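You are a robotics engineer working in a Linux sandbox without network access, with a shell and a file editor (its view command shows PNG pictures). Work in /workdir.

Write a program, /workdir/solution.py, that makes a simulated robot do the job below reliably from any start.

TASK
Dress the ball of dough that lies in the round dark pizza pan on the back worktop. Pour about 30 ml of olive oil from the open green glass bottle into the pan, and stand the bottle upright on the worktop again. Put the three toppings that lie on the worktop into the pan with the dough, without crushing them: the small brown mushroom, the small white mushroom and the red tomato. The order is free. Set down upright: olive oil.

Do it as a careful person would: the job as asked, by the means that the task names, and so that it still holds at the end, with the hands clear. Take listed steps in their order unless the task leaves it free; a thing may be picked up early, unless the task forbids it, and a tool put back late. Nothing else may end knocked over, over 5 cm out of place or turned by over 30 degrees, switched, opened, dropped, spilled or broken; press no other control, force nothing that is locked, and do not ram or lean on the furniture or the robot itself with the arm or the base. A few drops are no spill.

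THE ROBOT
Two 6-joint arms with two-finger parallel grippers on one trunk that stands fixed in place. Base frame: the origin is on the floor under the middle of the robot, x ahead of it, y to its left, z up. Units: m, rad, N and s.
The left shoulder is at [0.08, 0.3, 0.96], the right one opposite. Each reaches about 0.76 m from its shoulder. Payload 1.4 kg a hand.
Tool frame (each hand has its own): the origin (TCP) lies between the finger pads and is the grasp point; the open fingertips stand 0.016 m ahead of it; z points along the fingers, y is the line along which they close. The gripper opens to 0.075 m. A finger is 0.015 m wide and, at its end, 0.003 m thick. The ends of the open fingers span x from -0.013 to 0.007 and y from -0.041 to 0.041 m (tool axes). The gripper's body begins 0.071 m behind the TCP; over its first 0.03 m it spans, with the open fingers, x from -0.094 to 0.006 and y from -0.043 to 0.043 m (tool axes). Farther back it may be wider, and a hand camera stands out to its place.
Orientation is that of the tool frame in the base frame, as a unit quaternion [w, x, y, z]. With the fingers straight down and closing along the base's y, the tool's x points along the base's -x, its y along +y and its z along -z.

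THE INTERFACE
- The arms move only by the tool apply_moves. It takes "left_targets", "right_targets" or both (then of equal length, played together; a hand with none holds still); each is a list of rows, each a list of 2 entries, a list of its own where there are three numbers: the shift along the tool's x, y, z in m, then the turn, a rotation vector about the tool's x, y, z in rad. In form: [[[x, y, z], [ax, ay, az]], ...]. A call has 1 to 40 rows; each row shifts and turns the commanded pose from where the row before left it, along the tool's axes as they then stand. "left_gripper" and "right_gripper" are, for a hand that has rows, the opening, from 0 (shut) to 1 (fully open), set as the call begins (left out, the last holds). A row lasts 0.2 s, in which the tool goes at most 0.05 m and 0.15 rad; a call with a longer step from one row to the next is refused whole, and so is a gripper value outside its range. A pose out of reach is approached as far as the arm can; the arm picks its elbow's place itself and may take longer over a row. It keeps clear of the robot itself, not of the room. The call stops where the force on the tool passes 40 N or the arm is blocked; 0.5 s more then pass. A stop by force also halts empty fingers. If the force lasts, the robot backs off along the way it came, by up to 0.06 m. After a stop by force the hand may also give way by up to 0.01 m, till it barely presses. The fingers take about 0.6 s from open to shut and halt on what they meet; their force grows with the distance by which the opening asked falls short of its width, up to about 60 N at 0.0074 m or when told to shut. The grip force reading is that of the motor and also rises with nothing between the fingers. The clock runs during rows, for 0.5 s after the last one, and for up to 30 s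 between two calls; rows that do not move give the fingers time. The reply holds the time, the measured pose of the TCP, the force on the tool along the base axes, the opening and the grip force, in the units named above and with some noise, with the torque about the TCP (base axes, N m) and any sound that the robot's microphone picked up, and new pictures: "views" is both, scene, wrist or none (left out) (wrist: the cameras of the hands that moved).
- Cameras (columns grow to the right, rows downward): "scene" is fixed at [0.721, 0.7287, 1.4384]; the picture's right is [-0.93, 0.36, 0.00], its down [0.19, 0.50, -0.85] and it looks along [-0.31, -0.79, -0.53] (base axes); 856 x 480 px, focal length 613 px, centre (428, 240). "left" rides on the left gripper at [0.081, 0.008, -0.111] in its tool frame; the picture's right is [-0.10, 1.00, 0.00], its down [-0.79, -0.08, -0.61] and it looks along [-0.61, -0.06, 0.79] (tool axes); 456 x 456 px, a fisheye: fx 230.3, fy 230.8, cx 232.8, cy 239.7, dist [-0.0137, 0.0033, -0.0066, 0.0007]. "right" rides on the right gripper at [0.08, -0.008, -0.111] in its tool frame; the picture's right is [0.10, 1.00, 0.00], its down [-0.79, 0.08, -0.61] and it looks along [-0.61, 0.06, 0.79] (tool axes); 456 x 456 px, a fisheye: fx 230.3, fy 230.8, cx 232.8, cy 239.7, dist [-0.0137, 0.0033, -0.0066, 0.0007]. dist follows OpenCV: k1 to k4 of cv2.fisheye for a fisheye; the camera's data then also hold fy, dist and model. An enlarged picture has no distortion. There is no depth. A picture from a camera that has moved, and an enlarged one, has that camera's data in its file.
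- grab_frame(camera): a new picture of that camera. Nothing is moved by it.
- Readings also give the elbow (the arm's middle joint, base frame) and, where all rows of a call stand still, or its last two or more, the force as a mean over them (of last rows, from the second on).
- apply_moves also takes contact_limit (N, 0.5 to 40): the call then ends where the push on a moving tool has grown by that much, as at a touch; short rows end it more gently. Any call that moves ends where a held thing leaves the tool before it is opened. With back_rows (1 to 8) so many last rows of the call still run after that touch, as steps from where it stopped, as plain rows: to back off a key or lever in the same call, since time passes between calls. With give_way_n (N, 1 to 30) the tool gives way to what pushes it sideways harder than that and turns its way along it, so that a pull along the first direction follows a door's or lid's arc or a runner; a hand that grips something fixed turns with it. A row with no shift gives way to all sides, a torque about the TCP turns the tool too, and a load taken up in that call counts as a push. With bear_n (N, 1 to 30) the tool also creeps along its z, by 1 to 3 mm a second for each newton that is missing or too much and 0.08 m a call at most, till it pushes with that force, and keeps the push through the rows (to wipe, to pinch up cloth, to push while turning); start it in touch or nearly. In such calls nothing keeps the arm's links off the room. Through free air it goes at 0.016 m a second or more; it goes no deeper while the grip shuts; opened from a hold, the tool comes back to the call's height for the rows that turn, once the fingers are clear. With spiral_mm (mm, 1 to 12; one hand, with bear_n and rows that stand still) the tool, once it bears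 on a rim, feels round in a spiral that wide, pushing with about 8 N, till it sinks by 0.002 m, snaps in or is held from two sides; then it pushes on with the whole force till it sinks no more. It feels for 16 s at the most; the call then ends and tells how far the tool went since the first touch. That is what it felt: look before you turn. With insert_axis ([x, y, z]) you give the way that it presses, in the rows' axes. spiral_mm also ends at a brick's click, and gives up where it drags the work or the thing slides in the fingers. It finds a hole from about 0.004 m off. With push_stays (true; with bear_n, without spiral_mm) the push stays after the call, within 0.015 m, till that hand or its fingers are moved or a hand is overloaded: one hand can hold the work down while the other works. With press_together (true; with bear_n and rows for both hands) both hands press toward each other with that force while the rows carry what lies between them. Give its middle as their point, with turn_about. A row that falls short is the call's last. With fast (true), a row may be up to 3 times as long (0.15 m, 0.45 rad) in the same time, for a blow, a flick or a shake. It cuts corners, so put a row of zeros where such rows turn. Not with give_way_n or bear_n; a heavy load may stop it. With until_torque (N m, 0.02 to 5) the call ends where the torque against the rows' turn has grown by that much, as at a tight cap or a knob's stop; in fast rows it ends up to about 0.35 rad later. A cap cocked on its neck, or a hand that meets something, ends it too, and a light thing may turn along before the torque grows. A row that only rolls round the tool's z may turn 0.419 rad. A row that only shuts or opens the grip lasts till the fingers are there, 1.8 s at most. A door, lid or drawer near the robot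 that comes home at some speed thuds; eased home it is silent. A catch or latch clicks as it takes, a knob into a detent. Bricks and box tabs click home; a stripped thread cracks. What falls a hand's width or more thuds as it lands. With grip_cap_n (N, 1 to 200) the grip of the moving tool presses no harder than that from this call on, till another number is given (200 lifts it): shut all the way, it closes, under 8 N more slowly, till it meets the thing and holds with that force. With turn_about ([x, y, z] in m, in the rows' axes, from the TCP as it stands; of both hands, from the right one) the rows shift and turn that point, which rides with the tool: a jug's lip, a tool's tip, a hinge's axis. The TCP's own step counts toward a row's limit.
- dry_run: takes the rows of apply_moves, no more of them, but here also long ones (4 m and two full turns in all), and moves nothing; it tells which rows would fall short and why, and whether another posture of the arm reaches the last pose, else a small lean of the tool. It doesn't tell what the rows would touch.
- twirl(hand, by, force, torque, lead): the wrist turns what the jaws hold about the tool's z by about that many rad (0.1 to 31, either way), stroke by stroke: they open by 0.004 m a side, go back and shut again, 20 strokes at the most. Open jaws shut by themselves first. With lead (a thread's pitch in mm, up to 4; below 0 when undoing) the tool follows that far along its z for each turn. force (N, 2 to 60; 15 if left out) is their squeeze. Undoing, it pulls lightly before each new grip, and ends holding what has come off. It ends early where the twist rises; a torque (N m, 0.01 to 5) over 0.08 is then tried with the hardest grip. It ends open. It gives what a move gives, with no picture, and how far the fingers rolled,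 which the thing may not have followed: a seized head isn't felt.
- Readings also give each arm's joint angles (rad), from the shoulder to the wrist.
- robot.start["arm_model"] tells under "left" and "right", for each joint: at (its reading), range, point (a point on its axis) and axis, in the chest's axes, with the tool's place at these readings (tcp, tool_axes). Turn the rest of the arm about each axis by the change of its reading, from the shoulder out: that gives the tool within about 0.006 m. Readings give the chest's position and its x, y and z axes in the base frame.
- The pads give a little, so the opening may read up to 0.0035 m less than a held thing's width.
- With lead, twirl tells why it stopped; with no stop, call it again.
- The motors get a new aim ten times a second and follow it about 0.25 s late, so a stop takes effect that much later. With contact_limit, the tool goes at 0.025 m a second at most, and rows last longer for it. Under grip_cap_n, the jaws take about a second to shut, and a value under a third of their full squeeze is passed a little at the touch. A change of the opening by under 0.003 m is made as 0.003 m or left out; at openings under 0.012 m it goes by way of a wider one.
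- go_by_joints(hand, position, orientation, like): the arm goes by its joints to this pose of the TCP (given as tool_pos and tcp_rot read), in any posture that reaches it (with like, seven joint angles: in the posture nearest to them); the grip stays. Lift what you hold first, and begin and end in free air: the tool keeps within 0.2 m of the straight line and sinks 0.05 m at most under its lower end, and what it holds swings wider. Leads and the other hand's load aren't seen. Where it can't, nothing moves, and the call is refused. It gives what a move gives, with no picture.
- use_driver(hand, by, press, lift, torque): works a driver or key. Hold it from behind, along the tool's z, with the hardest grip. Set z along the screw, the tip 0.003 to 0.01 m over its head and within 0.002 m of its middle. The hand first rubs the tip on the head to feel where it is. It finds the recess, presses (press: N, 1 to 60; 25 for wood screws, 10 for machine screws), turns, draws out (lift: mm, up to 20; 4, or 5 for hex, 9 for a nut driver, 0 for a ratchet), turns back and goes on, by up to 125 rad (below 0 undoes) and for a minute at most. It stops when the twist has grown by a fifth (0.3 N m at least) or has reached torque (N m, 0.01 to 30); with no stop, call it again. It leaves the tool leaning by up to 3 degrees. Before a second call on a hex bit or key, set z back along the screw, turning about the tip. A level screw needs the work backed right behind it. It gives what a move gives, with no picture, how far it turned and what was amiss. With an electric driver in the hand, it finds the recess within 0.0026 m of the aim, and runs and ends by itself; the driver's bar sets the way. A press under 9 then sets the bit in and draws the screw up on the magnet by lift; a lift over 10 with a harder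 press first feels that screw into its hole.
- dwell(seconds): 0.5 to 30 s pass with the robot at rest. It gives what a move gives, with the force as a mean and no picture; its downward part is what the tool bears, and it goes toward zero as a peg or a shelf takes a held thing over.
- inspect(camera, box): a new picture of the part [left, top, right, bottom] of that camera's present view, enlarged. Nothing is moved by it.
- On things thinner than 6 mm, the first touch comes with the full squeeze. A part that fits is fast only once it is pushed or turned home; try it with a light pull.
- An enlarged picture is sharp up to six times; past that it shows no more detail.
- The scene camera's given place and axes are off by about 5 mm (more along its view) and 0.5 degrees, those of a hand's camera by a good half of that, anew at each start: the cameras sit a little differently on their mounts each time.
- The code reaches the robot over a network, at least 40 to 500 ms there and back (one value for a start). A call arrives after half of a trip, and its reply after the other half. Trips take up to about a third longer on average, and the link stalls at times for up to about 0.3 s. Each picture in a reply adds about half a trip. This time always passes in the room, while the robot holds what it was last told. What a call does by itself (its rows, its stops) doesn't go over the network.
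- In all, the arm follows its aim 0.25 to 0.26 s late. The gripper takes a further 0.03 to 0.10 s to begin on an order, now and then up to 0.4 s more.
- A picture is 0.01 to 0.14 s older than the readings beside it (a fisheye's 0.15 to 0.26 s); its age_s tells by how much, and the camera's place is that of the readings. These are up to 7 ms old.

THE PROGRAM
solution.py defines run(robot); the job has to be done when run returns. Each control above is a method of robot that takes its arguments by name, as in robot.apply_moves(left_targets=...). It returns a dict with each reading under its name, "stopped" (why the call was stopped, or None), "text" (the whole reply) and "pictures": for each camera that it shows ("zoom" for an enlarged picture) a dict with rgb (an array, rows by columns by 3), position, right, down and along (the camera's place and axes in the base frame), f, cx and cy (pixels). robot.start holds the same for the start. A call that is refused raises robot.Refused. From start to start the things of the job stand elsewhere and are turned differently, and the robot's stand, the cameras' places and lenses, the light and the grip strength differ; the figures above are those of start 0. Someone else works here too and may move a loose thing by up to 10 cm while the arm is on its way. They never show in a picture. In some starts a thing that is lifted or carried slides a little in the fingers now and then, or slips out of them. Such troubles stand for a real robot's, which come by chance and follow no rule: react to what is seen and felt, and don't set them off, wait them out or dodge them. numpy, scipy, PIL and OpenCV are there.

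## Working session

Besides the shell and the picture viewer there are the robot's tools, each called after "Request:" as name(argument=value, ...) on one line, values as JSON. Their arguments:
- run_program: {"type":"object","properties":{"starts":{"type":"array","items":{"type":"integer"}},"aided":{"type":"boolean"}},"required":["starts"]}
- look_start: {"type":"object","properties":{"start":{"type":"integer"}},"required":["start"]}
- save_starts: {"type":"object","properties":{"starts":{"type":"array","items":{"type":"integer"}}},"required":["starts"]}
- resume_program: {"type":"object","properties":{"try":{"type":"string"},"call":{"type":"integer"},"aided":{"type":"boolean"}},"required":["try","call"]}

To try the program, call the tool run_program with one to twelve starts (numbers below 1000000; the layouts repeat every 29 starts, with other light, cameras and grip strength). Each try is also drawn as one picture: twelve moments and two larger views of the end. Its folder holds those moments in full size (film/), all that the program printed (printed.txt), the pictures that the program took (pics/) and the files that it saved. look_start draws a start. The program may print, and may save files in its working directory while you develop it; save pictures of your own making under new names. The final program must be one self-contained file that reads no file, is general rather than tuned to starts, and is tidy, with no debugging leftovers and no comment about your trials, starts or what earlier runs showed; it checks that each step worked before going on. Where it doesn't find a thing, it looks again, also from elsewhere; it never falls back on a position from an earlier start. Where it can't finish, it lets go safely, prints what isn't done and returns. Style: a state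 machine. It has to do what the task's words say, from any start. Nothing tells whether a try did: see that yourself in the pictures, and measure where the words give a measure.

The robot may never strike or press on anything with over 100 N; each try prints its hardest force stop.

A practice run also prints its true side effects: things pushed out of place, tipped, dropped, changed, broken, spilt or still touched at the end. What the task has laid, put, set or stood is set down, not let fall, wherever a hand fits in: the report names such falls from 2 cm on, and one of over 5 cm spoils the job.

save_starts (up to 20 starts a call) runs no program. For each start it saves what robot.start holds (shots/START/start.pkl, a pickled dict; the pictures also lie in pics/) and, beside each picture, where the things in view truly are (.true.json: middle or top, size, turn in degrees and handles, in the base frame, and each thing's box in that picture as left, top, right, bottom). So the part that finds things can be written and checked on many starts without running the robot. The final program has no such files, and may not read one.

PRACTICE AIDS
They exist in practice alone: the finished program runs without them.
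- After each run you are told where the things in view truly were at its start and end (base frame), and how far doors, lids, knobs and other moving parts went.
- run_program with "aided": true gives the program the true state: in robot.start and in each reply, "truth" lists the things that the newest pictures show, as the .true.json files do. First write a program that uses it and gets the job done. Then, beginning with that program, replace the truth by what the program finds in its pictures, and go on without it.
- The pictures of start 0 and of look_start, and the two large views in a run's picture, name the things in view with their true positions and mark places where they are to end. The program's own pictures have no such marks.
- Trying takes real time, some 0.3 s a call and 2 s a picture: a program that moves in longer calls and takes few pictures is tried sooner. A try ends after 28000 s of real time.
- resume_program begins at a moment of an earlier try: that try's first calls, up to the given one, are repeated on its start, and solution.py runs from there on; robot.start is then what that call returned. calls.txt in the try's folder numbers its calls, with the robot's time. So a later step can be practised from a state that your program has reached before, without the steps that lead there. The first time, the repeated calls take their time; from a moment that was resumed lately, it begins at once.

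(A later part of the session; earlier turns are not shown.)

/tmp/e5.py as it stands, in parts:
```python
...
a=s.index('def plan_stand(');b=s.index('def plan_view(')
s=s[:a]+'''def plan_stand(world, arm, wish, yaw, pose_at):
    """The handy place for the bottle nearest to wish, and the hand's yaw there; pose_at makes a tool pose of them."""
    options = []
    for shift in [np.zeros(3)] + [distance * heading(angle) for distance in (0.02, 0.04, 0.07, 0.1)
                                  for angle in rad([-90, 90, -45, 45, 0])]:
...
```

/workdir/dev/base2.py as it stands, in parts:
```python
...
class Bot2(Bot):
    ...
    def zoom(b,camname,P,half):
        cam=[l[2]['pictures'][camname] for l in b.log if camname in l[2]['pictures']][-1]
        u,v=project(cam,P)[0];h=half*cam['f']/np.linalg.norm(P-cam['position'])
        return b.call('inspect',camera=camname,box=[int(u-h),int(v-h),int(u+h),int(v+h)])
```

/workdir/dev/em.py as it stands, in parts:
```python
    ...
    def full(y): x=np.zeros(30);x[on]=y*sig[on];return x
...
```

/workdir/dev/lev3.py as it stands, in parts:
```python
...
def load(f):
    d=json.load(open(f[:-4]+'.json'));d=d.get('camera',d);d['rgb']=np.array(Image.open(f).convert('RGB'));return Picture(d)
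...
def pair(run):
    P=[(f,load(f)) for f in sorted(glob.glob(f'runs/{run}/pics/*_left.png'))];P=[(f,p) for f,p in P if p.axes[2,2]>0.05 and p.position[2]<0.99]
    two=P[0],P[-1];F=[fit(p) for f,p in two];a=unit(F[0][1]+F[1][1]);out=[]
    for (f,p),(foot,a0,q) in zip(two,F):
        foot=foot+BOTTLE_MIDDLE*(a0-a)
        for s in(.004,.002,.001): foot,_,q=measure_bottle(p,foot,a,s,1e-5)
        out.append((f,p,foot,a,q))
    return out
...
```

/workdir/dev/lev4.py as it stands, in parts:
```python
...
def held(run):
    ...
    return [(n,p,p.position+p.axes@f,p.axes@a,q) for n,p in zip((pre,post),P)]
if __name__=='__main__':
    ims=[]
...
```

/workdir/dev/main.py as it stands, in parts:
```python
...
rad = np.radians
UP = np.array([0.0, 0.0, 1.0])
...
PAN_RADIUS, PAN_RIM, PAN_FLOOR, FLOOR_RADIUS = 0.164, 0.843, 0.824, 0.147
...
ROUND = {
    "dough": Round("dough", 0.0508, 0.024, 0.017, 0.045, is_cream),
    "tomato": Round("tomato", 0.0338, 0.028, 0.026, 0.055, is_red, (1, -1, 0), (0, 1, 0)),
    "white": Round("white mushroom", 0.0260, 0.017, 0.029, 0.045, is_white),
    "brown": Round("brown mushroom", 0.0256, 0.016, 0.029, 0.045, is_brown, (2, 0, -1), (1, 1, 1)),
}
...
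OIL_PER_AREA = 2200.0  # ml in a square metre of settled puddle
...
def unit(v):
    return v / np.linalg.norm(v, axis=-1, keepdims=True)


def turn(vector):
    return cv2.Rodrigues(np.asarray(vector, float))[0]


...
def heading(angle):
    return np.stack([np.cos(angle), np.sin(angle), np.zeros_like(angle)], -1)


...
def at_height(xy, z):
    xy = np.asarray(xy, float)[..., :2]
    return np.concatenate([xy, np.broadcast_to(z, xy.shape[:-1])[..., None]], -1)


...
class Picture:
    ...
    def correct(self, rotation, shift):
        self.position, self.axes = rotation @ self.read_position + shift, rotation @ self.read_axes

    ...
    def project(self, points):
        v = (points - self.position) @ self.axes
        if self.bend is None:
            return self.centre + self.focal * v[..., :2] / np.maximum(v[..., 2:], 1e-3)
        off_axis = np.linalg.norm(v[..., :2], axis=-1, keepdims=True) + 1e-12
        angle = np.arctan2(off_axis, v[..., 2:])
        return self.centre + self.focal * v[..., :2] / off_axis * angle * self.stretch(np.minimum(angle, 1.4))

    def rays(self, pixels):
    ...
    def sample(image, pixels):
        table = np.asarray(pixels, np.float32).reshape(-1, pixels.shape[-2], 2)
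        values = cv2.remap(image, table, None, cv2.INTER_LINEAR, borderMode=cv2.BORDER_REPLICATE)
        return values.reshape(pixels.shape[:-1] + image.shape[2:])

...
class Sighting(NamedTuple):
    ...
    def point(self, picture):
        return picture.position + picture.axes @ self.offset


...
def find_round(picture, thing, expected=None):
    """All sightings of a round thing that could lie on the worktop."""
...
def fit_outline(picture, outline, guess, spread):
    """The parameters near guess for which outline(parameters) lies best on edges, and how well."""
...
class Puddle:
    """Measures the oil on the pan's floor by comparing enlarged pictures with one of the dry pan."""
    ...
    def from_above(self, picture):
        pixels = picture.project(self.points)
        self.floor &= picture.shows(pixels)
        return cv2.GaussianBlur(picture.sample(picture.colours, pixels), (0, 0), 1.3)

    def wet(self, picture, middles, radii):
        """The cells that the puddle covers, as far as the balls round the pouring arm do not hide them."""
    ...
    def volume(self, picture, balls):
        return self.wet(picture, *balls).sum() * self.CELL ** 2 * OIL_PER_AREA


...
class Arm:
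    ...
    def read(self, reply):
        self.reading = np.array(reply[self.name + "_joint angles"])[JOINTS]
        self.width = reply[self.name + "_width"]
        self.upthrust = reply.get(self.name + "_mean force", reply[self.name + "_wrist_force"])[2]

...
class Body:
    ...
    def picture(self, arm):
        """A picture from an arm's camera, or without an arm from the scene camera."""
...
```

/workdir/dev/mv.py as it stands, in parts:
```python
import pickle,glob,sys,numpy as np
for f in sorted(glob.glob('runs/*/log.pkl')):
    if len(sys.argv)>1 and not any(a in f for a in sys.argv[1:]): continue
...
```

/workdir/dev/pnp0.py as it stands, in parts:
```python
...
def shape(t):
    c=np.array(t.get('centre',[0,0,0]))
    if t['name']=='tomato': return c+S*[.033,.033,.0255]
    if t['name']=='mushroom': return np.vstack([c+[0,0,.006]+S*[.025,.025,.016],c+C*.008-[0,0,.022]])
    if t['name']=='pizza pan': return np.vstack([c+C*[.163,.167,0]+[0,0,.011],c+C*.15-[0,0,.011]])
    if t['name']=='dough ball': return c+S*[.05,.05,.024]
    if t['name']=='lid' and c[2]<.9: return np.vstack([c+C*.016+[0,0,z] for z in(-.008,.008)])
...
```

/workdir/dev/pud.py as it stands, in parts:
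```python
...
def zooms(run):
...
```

View /workdir/view/a.png

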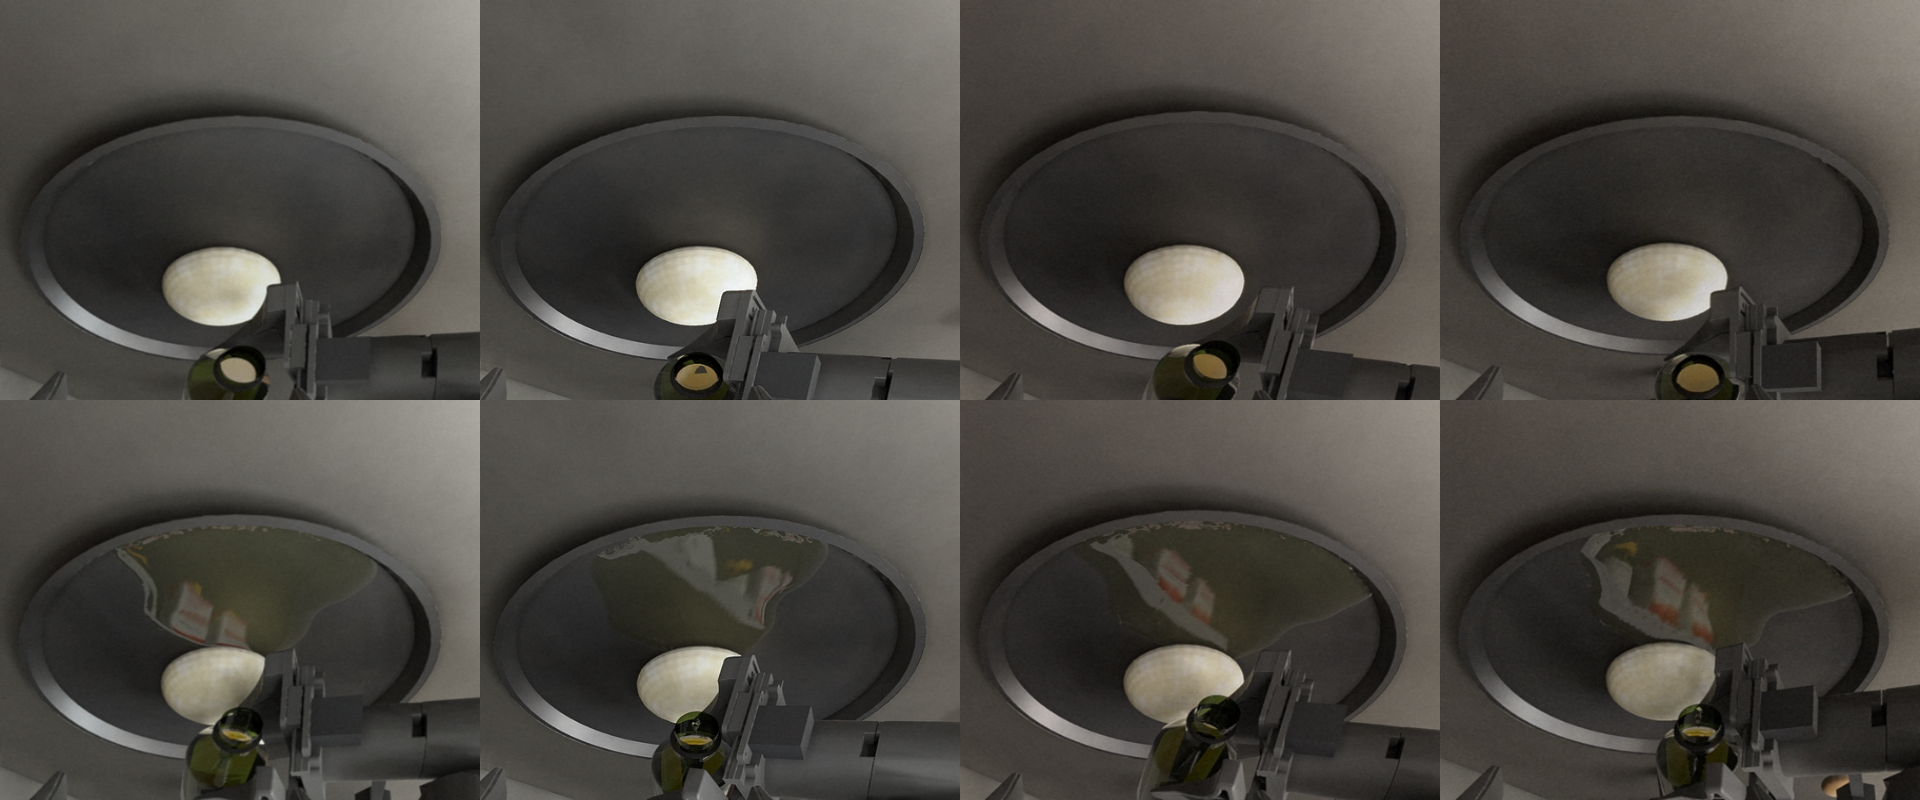

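```bash
cd /workdir; cat > dev/lev5.py <<'E'
"""automatic level drop (in hand, standing) and rim-based puddle area"""
from lev4 import *
import os
def line(p,foot,a):
    """ridge score of a level line on the near wall by true height at the axis"""
    v=p.position-foot;e1=unit(v-a*(v@a));e2=np.cross(a,e1);R=.029
    y,z=np.meshgrid(np.arange(-.02,.02,.0005),np.arange(.028,.078,.0001));x=np.sqrt(R*R-y*y)
    w=y[...,None]*e2+x[...,None]*e1
    pts=foot+w+(z-(w@UP)/a[2])[...,None]*a
    im=p.sample(np.log(p.rgb+6),p.project(pts));s=im[...,1]*1.0+im[...,0]*0.3-im[...,2]*0.9
    r=cv2.GaussianBlur(s,(0,0),sigmaX=1,sigmaY=3)-cv2.GaussianBlur(s,(0,0),sigmaX=1,sigmaY=14)
    r=np.clip(r,-.05,.05);best=np.full(len(z),-9.)
    for sl in np.arange(-.06,.061,.02):
      for cu in(-.7,0,.7):
        sh=(sl*y+cu*1e-3*(y/.02)**2)/1e-4
        m=cv2.remap(r,np.float32(np.arange(y.shape[1])[None]+0*y),np.float32(np.arange(len(z))[:,None]+sh),cv2.INTER_LINEAR).mean(1);best=np.maximum(best,m)
    return z[:,0]*1e3,best
def drop(two):
    (z,a),(z,b)=[line(*t[1:4]) for t in two]
    S=a[:,None]+b[None];d=z[:,None]-z[None];S=np.where((d>6)&(d<15),S,-9);i,j=np.unravel_index(S.argmax(),S.shape)
    return z[i],z[j],a[i],b[j]
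def area(run):
    Z=sorted(glob.glob(f'runs/{run}/pics/*zoom.png'));dry,wet=load(Z[0]),load(Z[-1])
    out=heading(np.linspace(0,2*np.pi,120,endpoint=False))
    ray=dry.rays(np.array([228.,250.]));g=dry.position+ray*(PAN_RIM-dry.position[2])/ray[2]
    # dough gives the first guess
    s=max(find_round(dry,ROUND['dough']),key=lambda s:s.quality,default=None)
    if s: r=unit(s.point(dry)-dry.position);g=dry.position+r*(.841-dry.position[2])/r[2]
    def o(x):
        T=turn([x[3],x[4],0]);w=out@T.T;return x[:3]+PAN_RADIUS*w,w
    best=None
    for dz in(-.015,0,.015):
        c=at_height(g,PAN_RIM);c=c+unit(c-dry.position)*dz
        x,q=fit_outline(dry,o,np.r_[c,0,0],[.008,.008,.008,.04,.04]);x,q=fit_outline(dry,o,x,[.002,.002,.002,.01,.01])
        if best is None or q>best[0]:best=q,x
    q,x=best;T=turn([x[3],x[4],0]).T
    for p in(dry,wet):p.correct(T,np.array([0,0,PAN_RIM])-T@x[:3])
    spot=0.098*heading(rad(230.))[:2];P=Puddle(np.zeros(2),spot,dry)
    W=P.wet(wet,np.array([[0,.06,.93]]),np.array([.02]))
    im=(255*(wet.sample(wet.rgb,wet.project(P.points))/255)**.7).astype(np.uint8)[...,::-1].copy()
    cv2.drawContours(im,cv2.findContours(W.astype(np.uint8),cv2.RETR_EXTERNAL,cv2.CHAIN_APPROX_SIMPLE)[0],-1,(0,0,255),1)
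    cv2.circle(im,(107,107),int(FLOOR_RADIUS/P.CELL),(0,255,255))
    return W.sum()*P.CELL**2*OIL_PER_AREA,q,im,dry.position
def one(run):
    h,s=drop(held(run)),drop(pair(run));v,q,im,eye=area(run)
    cv2.putText(im,f'{run[9:]} {v:.1f}',(3,14),0,.5,(0,255,255))
    return run,h,s,v,q,im,eye
if __name__=='__main__':
    from multiprocessing import Pool
    R=Pool(4).map(one,sys.argv[1:]);ims=[]
    for run,h,s,v,q,im,eye in R:
        est=open(f'runs/{run}/printed.txt').read().split()[-4]
        print(run[9:],'est',est,f'rim {v:.1f} q{q:.2f} eye d{np.linalg.norm(eye[:2]):.3f} h{eye[2]-PAN_FLOOR:.3f} | held {h[0]:.1f} {h[1]:.1f} {2.67*(h[0]-h[1]):.1f} ({h[2]:.3f} {h[3]:.3f}) | stand {s[0]:.1f} {s[1]:.1f} {2.67*(s[0]-s[1]):.1f} ({s[2]:.3f} {s[3]:.3f})');ims.append(im)
    while len(ims)%8:ims.append(0*ims[0])
    cv2.imwrite('view/c.png',np.vstack([np.hstack(ims[k:k+8]) for k in range(0,len(ims),8)]))
E
nproc; time python dev/lev5.py $(cd runs; ls -d 031_* 033_*)
```

```text
2
203 est 31 rim 0.0 q0.15 eye d0.261 h0.266 | held 46.7 33.8 34.4 (0.041 0.040) | stand 48.3 35.1 35.2 (0.028 0.033)
204 est 30 rim 26.9 q0.62 eye d0.353 h0.279 | held 52.4 41.0 30.4 (0.050 0.048) | stand 55.6 44.0 31.0 (0.030 0.026)
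205 est 29 rim 16.3 q0.52 eye d0.347 h0.280 | held 62.0 52.4 25.6 (0.039 0.049) | stand 66.5 54.3 32.6 (0.030 0.039)
206 est 31 rim 29.6 q0.66 eye d0.349 h0.268 | held 63.3 49.9 35.8 (0.050 0.050) | stand 65.4 53.3 32.3 (0.035 0.044)
207 est 30 rim 29.7 q0.54 eye d0.366 h0.286 | held 63.5 48.5 40.0 (0.050 0.030) | stand 64.8 54.3 28.0 (0.045 0.025)
208 est 28 rim 23.6 q0.59 eye d0.343 h0.288 | held 51.7 39.6 32.3 (0.046 0.047) | stand 52.5 40.9 31.0 (0.024 0.025)
209 est 27 rim 22.8 q0.51 eye d0.339 h0.268 | held 47.9 36.1 31.5 (0.050 0.050) | stand 58.1 47.7 27.8 (0.044 0.029)
210 est 30 rim 28.8 q0.53 eye d0.342 h0.264 | held 48.7 37.6 29.6 (0.050 0.047) | stand 51.6 39.6 32.0 (0.045 0.021)
211 est 28 rim 34.4 q0.51 eye d0.370 h0.320 | held 58.5 48.6 26.4 (0.050 0.050) | stand 59.3 48.7 28.3 (0.040 0.049)
212 est 28 rim 28.9 q0.61 eye d0.344 h0.273 | held 61.1 50.6 28.0 (0.050 0.048) | stand 60.0 49.2 28.8 (0.041 0.030)
213 est 28 rim 27.3 q0.60 eye d0.345 h0.281 | held 59.3 49.2 27.0 (0.050 0.050) | stand 63.0 53.1 26.4 (0.037 0.047)
214 est 30 rim 17.0 q0.58 eye d0.350 h0.282 | held 55.5 43.1 33.1 (0.050 0.049) | stand 55.6 43.1 33.4 (0.029 0.034)
215 est 29 rim 30.6 q0.60 eye d0.347 h0.281 | held 47.3 36.4 29.1 (0.050 0.048) | stand 47.8 37.0 28.8 (0.039 0.034)
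216 est 29 rim 29.1 q0.53 eye d0.345 h0.265 | held 51.0 39.4 31.0 (0.049 0.044) | stand 54.3 41.7 33.6 (0.035 0.026)
217 est 30 rim 29.6 q0.49 eye d0.349 h0.267 | held 51.0 39.6 30.4 (0.050 0.050) | stand 51.0 39.7 30.2 (0.042 0.033)
218 est 29 rim 27.2 q0.67 eye d0.355 h0.283 | held 57.5 47.0 28.0 (0.041 0.047) | stand 59.1 48.6 28.0 (0.033 0.021)
219 est 31 rim 36.4 q0.50 eye d0.360 h0.324 | held 65.8 54.3 30.7 (0.036 0.036) | stand 67.4 59.7 20.6 (0.018 0.022)
220 est 29 rim 23.4 q0.63 eye d0.350 h0.268 | held 49.4 38.1 30.2 (0.044 0.032) | stand 50.2 39.2 29.4 (0.025 0.032)
221 est 29 rim 26.1 q0.60 eye d0.350 h0.282 | held 57.9 47.5 27.8 (0.049 0.050) | stand 60.6 49.0 31.0 (0.043 0.047)
222 est 29 rim 28.8 q0.53 eye d0.353 h0.282 | held 57.3 45.3 32.0 (0.049 0.043) | stand 58.5 46.0 33.4 (0.035 0.032)
223 est 30 rim 22.3 q0.63 eye d0.356 h0.283 | held 54.1 42.0 32.3 (0.050 0.049) | stand 58.1 44.5 36.3 (0.038 0.040)
224 est 33 rim 30.6 q0.62 eye d0.346 h0.283 | held 58.3 46.1 32.6 (0.050 0.050) | stand 58.9 46.8 32.3 (0.038 0.039)
real	1m23.422s
user	2m44.204s
sys	0m0.832s
```

View /workdir/view/c.png

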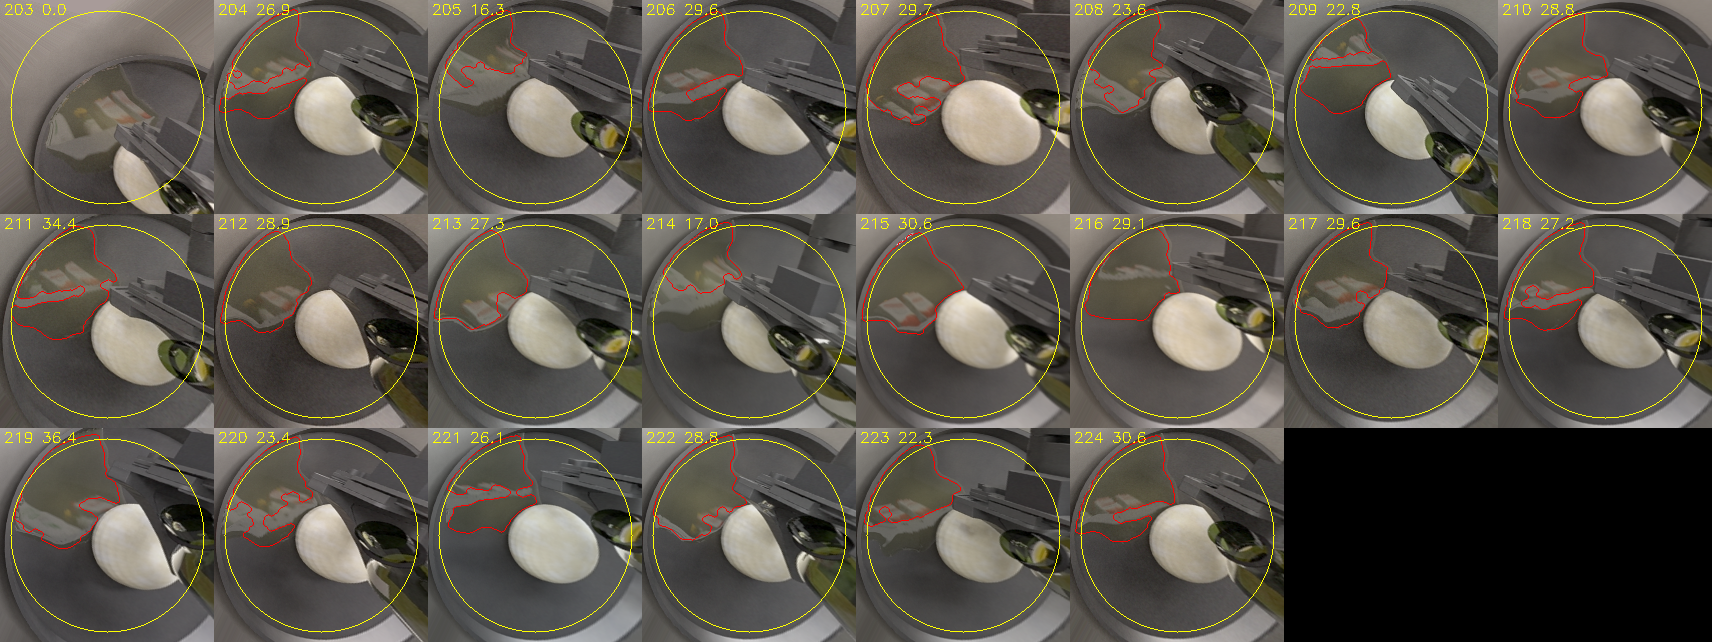

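```bash
cd /workdir; cat > dev/lev6.py <<'E'
"""the program's own dry reference, replayed offline"""
from lev3 import *
import pickle,os
def setup(run):
    Z=[load(f) for f in sorted(glob.glob(f'runs/{run}/pics/*zoom.png'))];dry=Z[0]
    out=heading(np.linspace(0,2*np.pi,120,endpoint=False));best=None
    ray=dry.rays(np.array([228.,320.]));g=dry.position+ray*(.841-dry.position[2])/ray[2]
    def o(x):
        T=turn([x[3],x[4],0]);w=out@T.T;return x[:3]+PAN_RADIUS*w,w
    for p in (Z[0],Z[-1]):
      for dz in(-.03,-.015,0,.015,.03):
        c=at_height(g,PAN_RIM);c=c+unit(c-dry.position)*dz
        x,q=fit_outline(p,o,np.r_[c,0,0],[.008,.008,.008,.03,.03]);x,q=fit_outline(p,o,x,[.002,.002,.002,.01,.01])
        if best is None or q>best[0]:best=q,x
    q,x=best;T=turn([x[3],x[4],0]).T
    for p in Z:p.correct(T,np.array([0,0,PAN_RIM])-T@x[:3])
    pickle.dump(Z,open(f'/tmp/z_{run}.pkl','wb'))
if __name__=='__main__':
    from multiprocessing import Pool
    Pool(2).map(setup,sys.argv[1:])
E
time python dev/lev6.py $(cd runs; ls -d 031_* 033_*)
cat > dev/lev7.py <<'E'
from lev3 import *
import pickle
spot=0.098*heading(rad(230.))[:2];B=np.array([[0.0,.01,.93],[-.04,.05,.95]]),np.array([.035,.035])
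ims=[]
for run in sys.argv[1:]:
    Z=pickle.load(open(f'/tmp/z_{run}.pkl','rb'))
    for k in range(1,len(Z)):
        P=Puddle(np.zeros(2),spot,Z[max(k-2,0)])
        if P.volume(Z[k],B)>.2:break
    V=[P.volume(z,B) for z in Z[k:]];wet=Z[-1];W=P.wet(wet,*B)
    c=P.from_above(wet)-P.dry;c-=np.median(c[P.floor],axis=0);n=1.5*np.median(abs(c[P.floor]),axis=0)
    print(run[9:],open(f'runs/{run}/printed.txt').read().split()[-4],k,f'thr light {4*n[0]:.3f} yel {3*n[2]:.3f}',' '.join(f'{v:.1f}' for v in V))
    im=(255*(wet.sample(wet.rgb,wet.project(P.points))/255)**.7).astype(np.uint8)[...,::-1].copy()
    cv2.drawContours(im,cv2.findContours(W.astype(np.uint8),cv2.RETR_EXTERNAL,cv2.CHAIN_APPROX_SIMPLE)[0],-1,(0,0,255),1)
    cv2.putText(im,f'{run[9:]} {V[-1]:.1f}',(3,14),0,.5,(0,255,255))
    ims.append(np.vstack([im,np.clip(128+np.dstack([c[...,0]]*3)*300,0,255).astype(np.uint8)]))
while len(ims)%8:ims.append(0*ims[0])
cv2.imwrite('view/c.png',np.vstack([np.hstack(ims[k:k+8]) for k in range(0,len(ims),8)]))
E
python dev/lev7.py $(cd runs; ls -d 031_* 033_*)
```

```text
203 31 18 thr light 0.183 yel 0.054 0.3 3.7 7.2 8.8 11.4 13.8 16.1 17.9 19.5 20.9 22.4 23.5 24.8 26.9 28.8 30.6 36.8
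204 30 18 thr light 0.183 yel 0.046 2.2 5.2 6.9 9.8 12.3 14.4 16.2 17.8 18.9 20.0 21.0 21.7 22.9 24.3 25.8 32.1
205 29 15 thr light 0.306 yel 0.054 2.5 5.9 11.2 14.2 17.5 20.0 22.4 24.4 25.9 27.5 28.8 29.9 31.1 34.6
206 31 13 thr light 0.192 yel 0.050 1.5 5.7 7.7 10.9 13.3 15.3 16.7 18.0 19.3 20.8 23.2 25.8 28.7 36.5
207 30 14 thr light 0.230 yel 0.062 1.1 4.0 6.8 9.5 10.3 11.8 13.8 15.8 18.2 21.0 23.4 24.8 26.1 27.2 28.3 30.6 38.5
208 28 19 thr light 0.247 yel 0.057 1.7 5.9 9.7 12.0 14.8 17.8 20.4 22.3 24.1 25.5 26.6 27.8 28.8 29.5 30.3 31.4 32.0 32.8 33.7
209 27 19 thr light 0.147 yel 0.037 3.0 8.3 11.7 15.4 18.7 21.3 23.7 25.6 27.3 31.2
210 30 17 thr light 0.146 yel 0.026 3.0 7.9 11.6 14.9 17.5 19.8 21.1 22.4 23.4 24.0 25.1 26.5 30.6
211 28 17 thr light 0.181 yel 0.060 1.9 6.4 11.0 13.4 16.1 18.5 20.2 22.0 23.6 26.0 28.6 31.1 37.9
212 28 13 thr light 0.204 yel 0.066 0.5 4.3 6.4 9.0 11.7 14.5 16.2 17.7 19.1 21.3 24.1 28.2
213 28 15 thr light 0.212 yel 0.043 1.5 4.4 9.3 12.9 15.8 18.1 20.6 22.5 24.6 29.2 29.7 30.3 30.2
214 30 18 thr light 0.227 yel 0.032 2.9 8.1 12.2 14.4 16.9 19.0 20.7 22.3 24.3 27.4 33.5 34.2
215 29 19 thr light 0.123 yel 0.024 0.8 3.0 5.4 8.1 10.8 11.1 13.0 14.4 16.3 18.3 19.1 19.9 20.6 21.7 22.9 24.1 25.5 28.7 30.0
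216 29 17 thr light 0.143 yel 0.028 0.5 4.8 7.9 8.6 11.0 12.9 15.3 16.8 18.3 20.4 22.9 25.1 29.1 29.6 30.0 30.5
217 30 18 thr light 0.150 yel 0.054 3.0 6.5 8.7 11.6 14.2 16.1 17.5 18.6 19.8 21.2 23.5 25.4 27.4 32.8
218 29 15 thr light 0.235 yel 0.034 1.3 7.2 10.3 14.8 17.7 19.7 21.3 23.0 24.7 26.6 28.4 30.6 34.8
219 31 15 thr light 0.235 yel 0.041 0.3 2.6 4.5 6.3 9.4 14.0 17.7 20.6 22.4 24.0 25.8 27.0 28.1 29.2 30.4 35.5
220 29 19 thr light 0.217 yel 0.036 0.2 2.4 5.3 6.9 8.5 10.1 12.6 14.9 16.7 18.1 19.7 21.6 24.2 26.8 31.6
221 29 16 thr light 0.186 yel 0.028 0.4 2.6 4.9 6.6 10.6 14.4 15.1 17.5 20.2 23.7 26.1 28.3 30.0 31.8 32.8 33.8 35.0 36.7 37.1 37.1 37.6
222 29 16 thr light 0.321 yel 0.048 2.5 6.1 7.3 10.7 13.8 16.0 18.6 20.5 22.7 24.1 25.7 26.9 28.0 28.9 29.7 30.6 31.3 32.0 32.7 34.1 34.8
223 30 15 thr light 0.288 yel 0.037 0.6 5.2 9.1 11.2 14.4 15.7 17.1 18.7 21.0 23.2 25.2 26.5 27.9 28.8 29.4 30.2 30.6 31.4 32.4 36.6
224 33 16 thr light 0.280 yel 0.071 1.0 5.4 10.7 11.9 15.4 18.2 21.0 23.1 24.8 26.0 27.1 28.4 29.9 31.3 33.7 41.4
real	0m40.922s
user	1m16.444s
sys	0m2.866s
```

View /workdir/view/c.png

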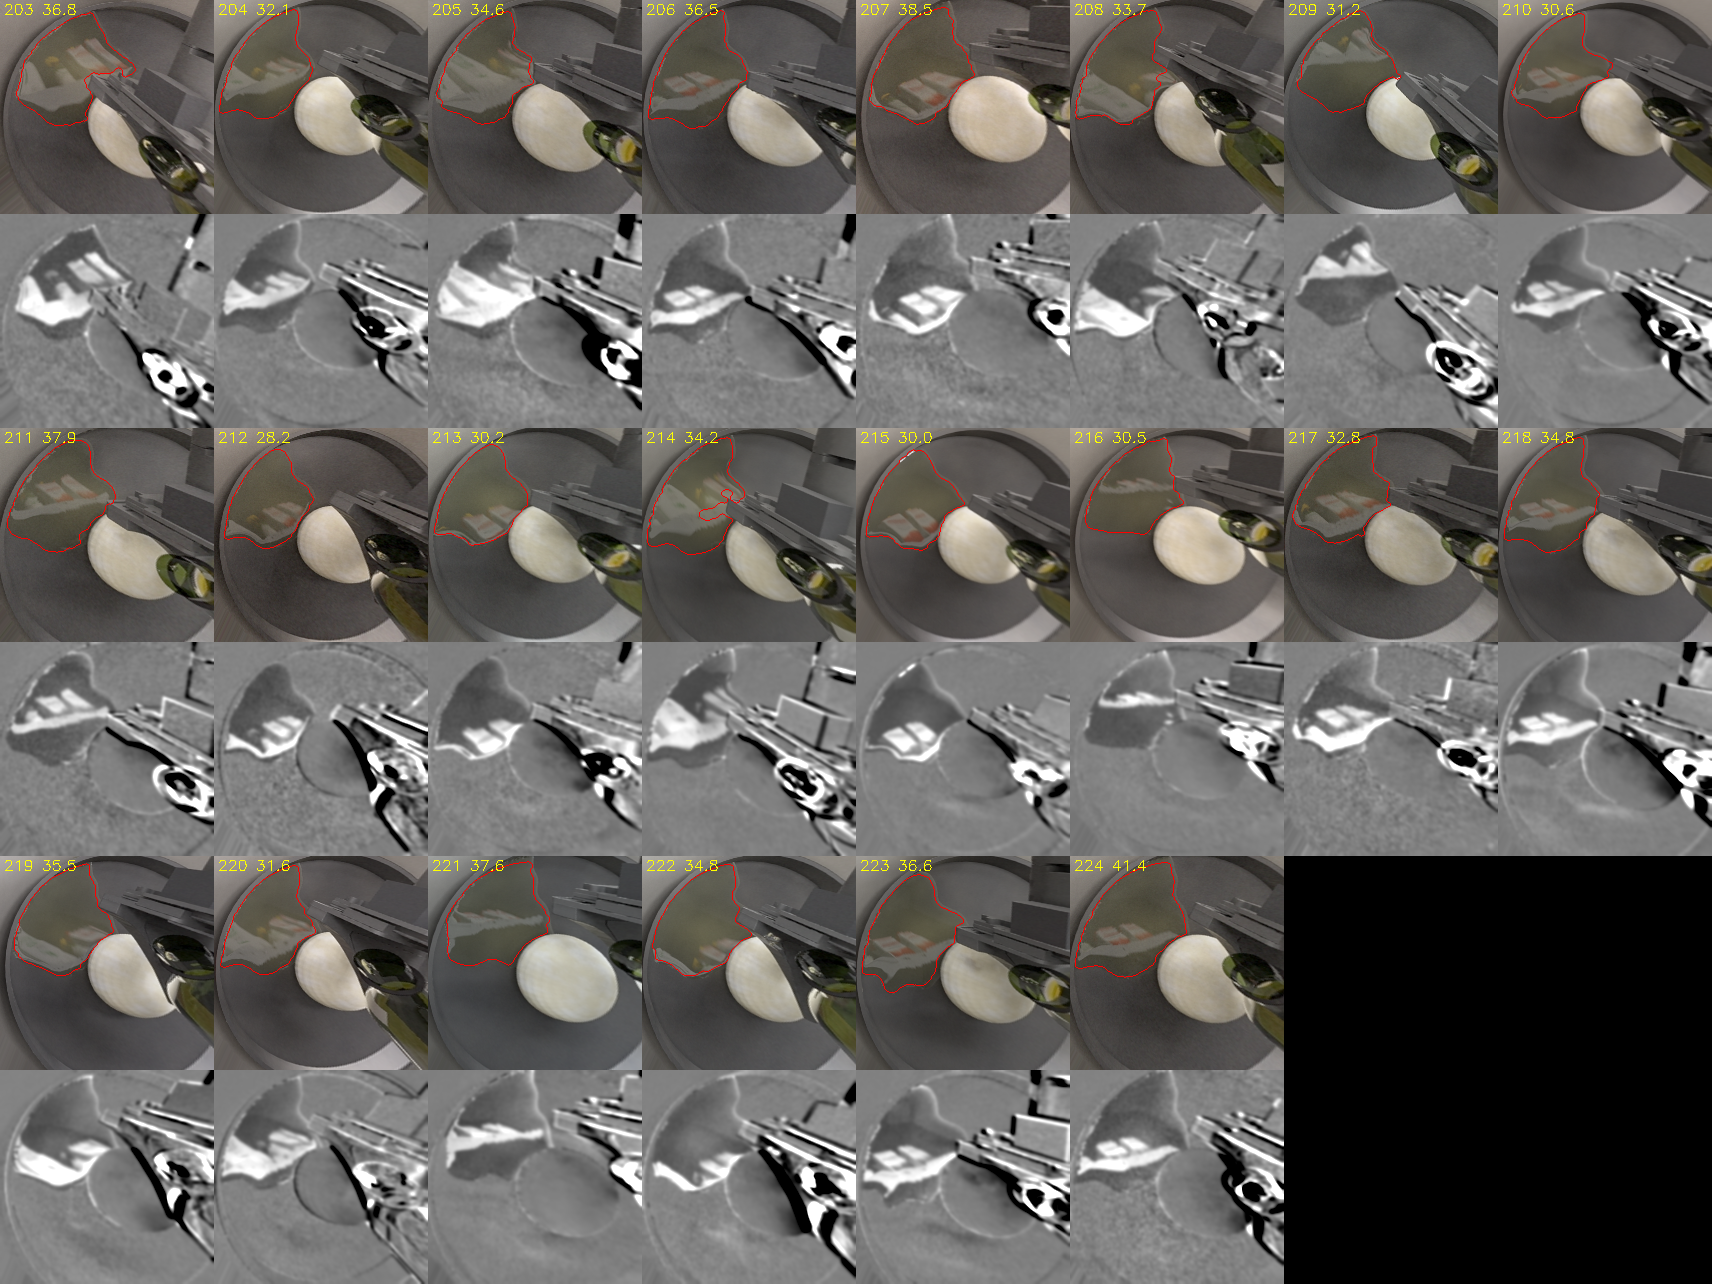

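```bash
cd /workdir; cat > dev/lev8.py <<'E'
from pud import *
import glob,os
class P2(Puddle):
    noise=np.inf
    def wet(self, picture, middles, radii):
        offsets = middles - picture.position
        widths = np.sqrt(1 - radii ** 2 / (offsets ** 2).sum(1))
        change = self.from_above(picture) - self.dry
        floor = self.floor & (unit(self.points - picture.position) @ unit(offsets).T < widths).all(-1)
        change -= np.median(change[self.floor], axis=0)
        self.now=1.5 * np.median(abs(change[self.floor]), axis=0);self.c=change
        noise = self.noise = np.minimum(self.noise, self.now)
        wet = (change[..., 2] > max(0.085, 3 * noise[2])) | (change[..., 0] > max(0.14, 4 * noise[0]))
        disc = cv2.getStructuringElement(cv2.MORPH_ELLIPSE, (7, 7))
        wet = cv2.morphologyEx((wet & floor).astype(np.uint8), cv2.MORPH_CLOSE, disc)
        wet = cv2.morphologyEx(wet, cv2.MORPH_OPEN, disc)
        cv2.drawContours(wet, cv2.findContours(wet, cv2.RETR_EXTERNAL, cv2.CHAIN_APPROX_SIMPLE)[0], -1, 1, cv2.FILLED)
        patches = cv2.connectedComponents(wet)[1]
        return np.isin(patches, patches[self.near_spot & (wet > 0)])
def show(run,Z,k,pan,spot):
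    A,B=Puddle(pan,spot,Z[max(k-2,0)][0]),P2(pan,spot,Z[max(k-2,0)][0])
    V=np.array([[P.volume(*z) for P in(A,B)] for z in Z[k:]]);wet,balls=Z[-1]
    print(run,f'thr {4*B.now[0]:.2f}->{4*B.noise[0]:.2f} {3*B.now[2]:.3f}->{3*B.noise[2]:.3f} final {V[-1,0]:.1f} {V[-1,1]:.1f} maxdiff {abs(V[:,1]-V[:,0]).max():.1f}')
    im=(255*(wet.sample(wet.rgb,wet.project(A.points))/255)**.7).astype(np.uint8)[...,::-1].copy()
    for P,c in((A,(255,255,0)),(B,(0,0,255))):cv2.drawContours(im,cv2.findContours(P.wet(wet,*balls).astype(np.uint8),cv2.RETR_EXTERNAL,cv2.CHAIN_APPROX_SIMPLE)[0],-1,c,1)
    cv2.putText(im,f'{run[:3]}/{run[9:]} {V[-1,0]:.1f} {V[-1,1]:.1f}',(3,208),0,.45,(0,255,255));return im
ims=[]
for f in sorted(glob.glob('runs/*/log.pkl')):
    run=f.split('/')[1]
    if run<'015':continue
    try:
        L,Z=zooms(run);k=[z['note']['state'] for z in Z].index('dose');n=Z[k]['note']
    except Exception as e: continue
    ims.append(show(run,[(z['pic'],z['B']) for z in Z],k-1,n['pan'],n['spot']))
spot=0.098*heading(rad(230.))[:2];B=np.array([[0.0,.01,.93],[-.04,.05,.95]]),np.array([.035,.035])
for f in sorted(glob.glob('/tmp/z_03*.pkl')):
    Z=pickle.load(open(f,'rb'))
    for k in range(1,len(Z)):
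        if Puddle(np.zeros(2),spot,Z[max(k-2,0)]).volume(Z[k],B)>.2:break
    ims.append(show(f[7:-4],[(z,B) for z in Z],k,np.zeros(2),spot))
while len(ims)%9:ims.append(0*ims[0])
cv2.imwrite('view/c.png',np.vstack([np.hstack(ims[k:k+9]) for k in range(0,len(ims),9)]))
E
time python dev/lev8.py
```

```text
015_start1 thr 0.70->0.05 0.082->0.016 final 25.4 59.9 maxdiff 34.6
015_start15 thr 0.67->0.11 0.074->0.027 final 20.7 35.3 maxdiff 14.6
015_start29 thr 0.89->0.07 0.101->0.016 final 31.4 74.7 maxdiff 43.4
015_start31 thr 0.85->0.08 0.107->0.019 final 44.0 83.6 maxdiff 39.7
015_start7 thr 0.73->0.04 0.094->0.016 final 42.4 72.6 maxdiff 30.2
015_start8 thr 0.67->0.06 0.104->0.017 final 42.4 76.6 maxdiff 34.2
019_start104 thr 0.93->0.07 0.084->0.026 final 18.0 68.0 maxdiff 50.0
019_start106 thr 1.03->0.06 0.087->0.017 final 27.9 72.0 maxdiff 44.1
019_start108 thr 1.07->0.10 0.103->0.035 final 23.9 31.2 maxdiff 7.3
019_start110 thr 0.86->0.11 0.103->0.020 final 32.9 76.2 maxdiff 43.3
019_start112 thr 0.74->0.11 0.122->0.032 final 30.8 42.3 maxdiff 11.5
019_start114 thr 0.38->0.04 0.091->0.013 final 29.8 59.8 maxdiff 30.0
019_start121 thr 1.00->0.09 0.109->0.032 final 31.1 80.9 maxdiff 49.8
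019_start122 thr 0.87->0.06 0.103->0.022 final 36.6 69.7 maxdiff 33.1
019_start127 thr 0.88->0.14 0.079->0.022 final 35.3 76.5 maxdiff 41.2
019_start133 thr 0.97->0.07 0.103->0.027 final 21.7 75.5 maxdiff 53.8
026_start4 thr 0.13->0.06 0.030->0.019 final 28.4 28.4 maxdiff 0.0
027_start1 thr 0.16->0.10 0.032->0.019 final 29.9 30.0 maxdiff 0.3
027_start13 thr 0.13->0.05 0.026->0.013 final 27.6 27.6 maxdiff 0.0
027_start22 thr 0.22->0.09 0.065->0.036 final 30.0 30.7 maxdiff 0.7
027_start7 thr 0.12->0.07 0.028->0.016 final 31.5 31.5 maxdiff 0.0
028_start1 thr 0.13->0.05 0.029->0.015 final 29.9 29.9 maxdiff 0.0
028_start13 thr 0.18->0.07 0.029->0.015 final 31.5 31.7 maxdiff 0.2
028_start22 thr 0.21->0.11 0.070->0.037 final 29.8 30.3 maxdiff 0.5
032_start208 thr 0.22->0.09 0.048->0.030 final 29.5 30.1 maxdiff 0.6
032_start209 thr 0.15->0.06 0.038->0.023 final 29.3 29.3 maxdiff 0.0
032_start211 thr 0.21->0.08 0.048->0.026 final 30.6 31.1 maxdiff 0.5
031_start203 thr 0.18->0.09 0.054->0.030 final 36.8 37.5 maxdiff 1.0
031_start204 thr 0.18->0.08 0.046->0.024 final 32.1 32.2 maxdiff 0.1
031_start205 thr 0.31->0.16 0.054->0.034 final 34.6 35.5 maxdiff 0.8
031_start206 thr 0.19->0.08 0.050->0.026 final 36.5 36.8 maxdiff 0.4
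031_start207 thr 0.23->0.09 0.062->0.033 final 38.5 39.4 maxdiff 0.9
031_start208 thr 0.25->0.08 0.057->0.028 final 33.7 35.5 maxdiff 1.8
031_start209 thr 0.15->0.06 0.037->0.024 final 31.2 31.3 maxdiff 0.0
031_start210 thr 0.15->0.08 0.026->0.017 final 30.6 30.9 maxdiff 0.3
031_start211 thr 0.18->0.09 0.060->0.029 final 37.9 38.2 maxdiff 0.3
031_start212 thr 0.20->0.10 0.066->0.036 final 28.2 28.2 maxdiff 0.1
033_start213 thr 0.21->0.07 0.043->0.025 final 30.2 30.6 maxdiff 0.4
033_start214 thr 0.23->0.06 0.032->0.016 final 34.2 36.2 maxdiff 2.0
033_start215 thr 0.12->0.06 0.024->0.015 final 30.0 30.0 maxdiff 0.0
033_start216 thr 0.14->0.06 0.028->0.016 final 30.5 30.5 maxdiff 0.1
033_start217 thr 0.15->0.08 0.054->0.035 final 32.8 33.0 maxdiff 0.3
033_start218 thr 0.23->0.09 0.034->0.020 final 34.8 36.2 maxdiff 1.4
033_start219 thr 0.24->0.06 0.041->0.015 final 35.5 36.5 maxdiff 0.9
033_start220 thr 0.22->0.05 0.036->0.017 final 31.6 32.1 maxdiff 0.4
033_start221 thr 0.19->0.09 0.028->0.014 final 37.6 38.4 maxdiff 0.8
033_start222 thr 0.32->0.11 0.048->0.022 final 34.8 37.0 maxdiff 2.2
033_start223 thr 0.29->0.09 0.037->0.018 final 36.6 37.6 maxdiff 1.0
033_start224 thr 0.28->0.11 0.071->0.031 final 41.4 41.7 maxdiff 0.5
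real	0m33.051s
user	0m30.487s
sys	0m2.073s
```

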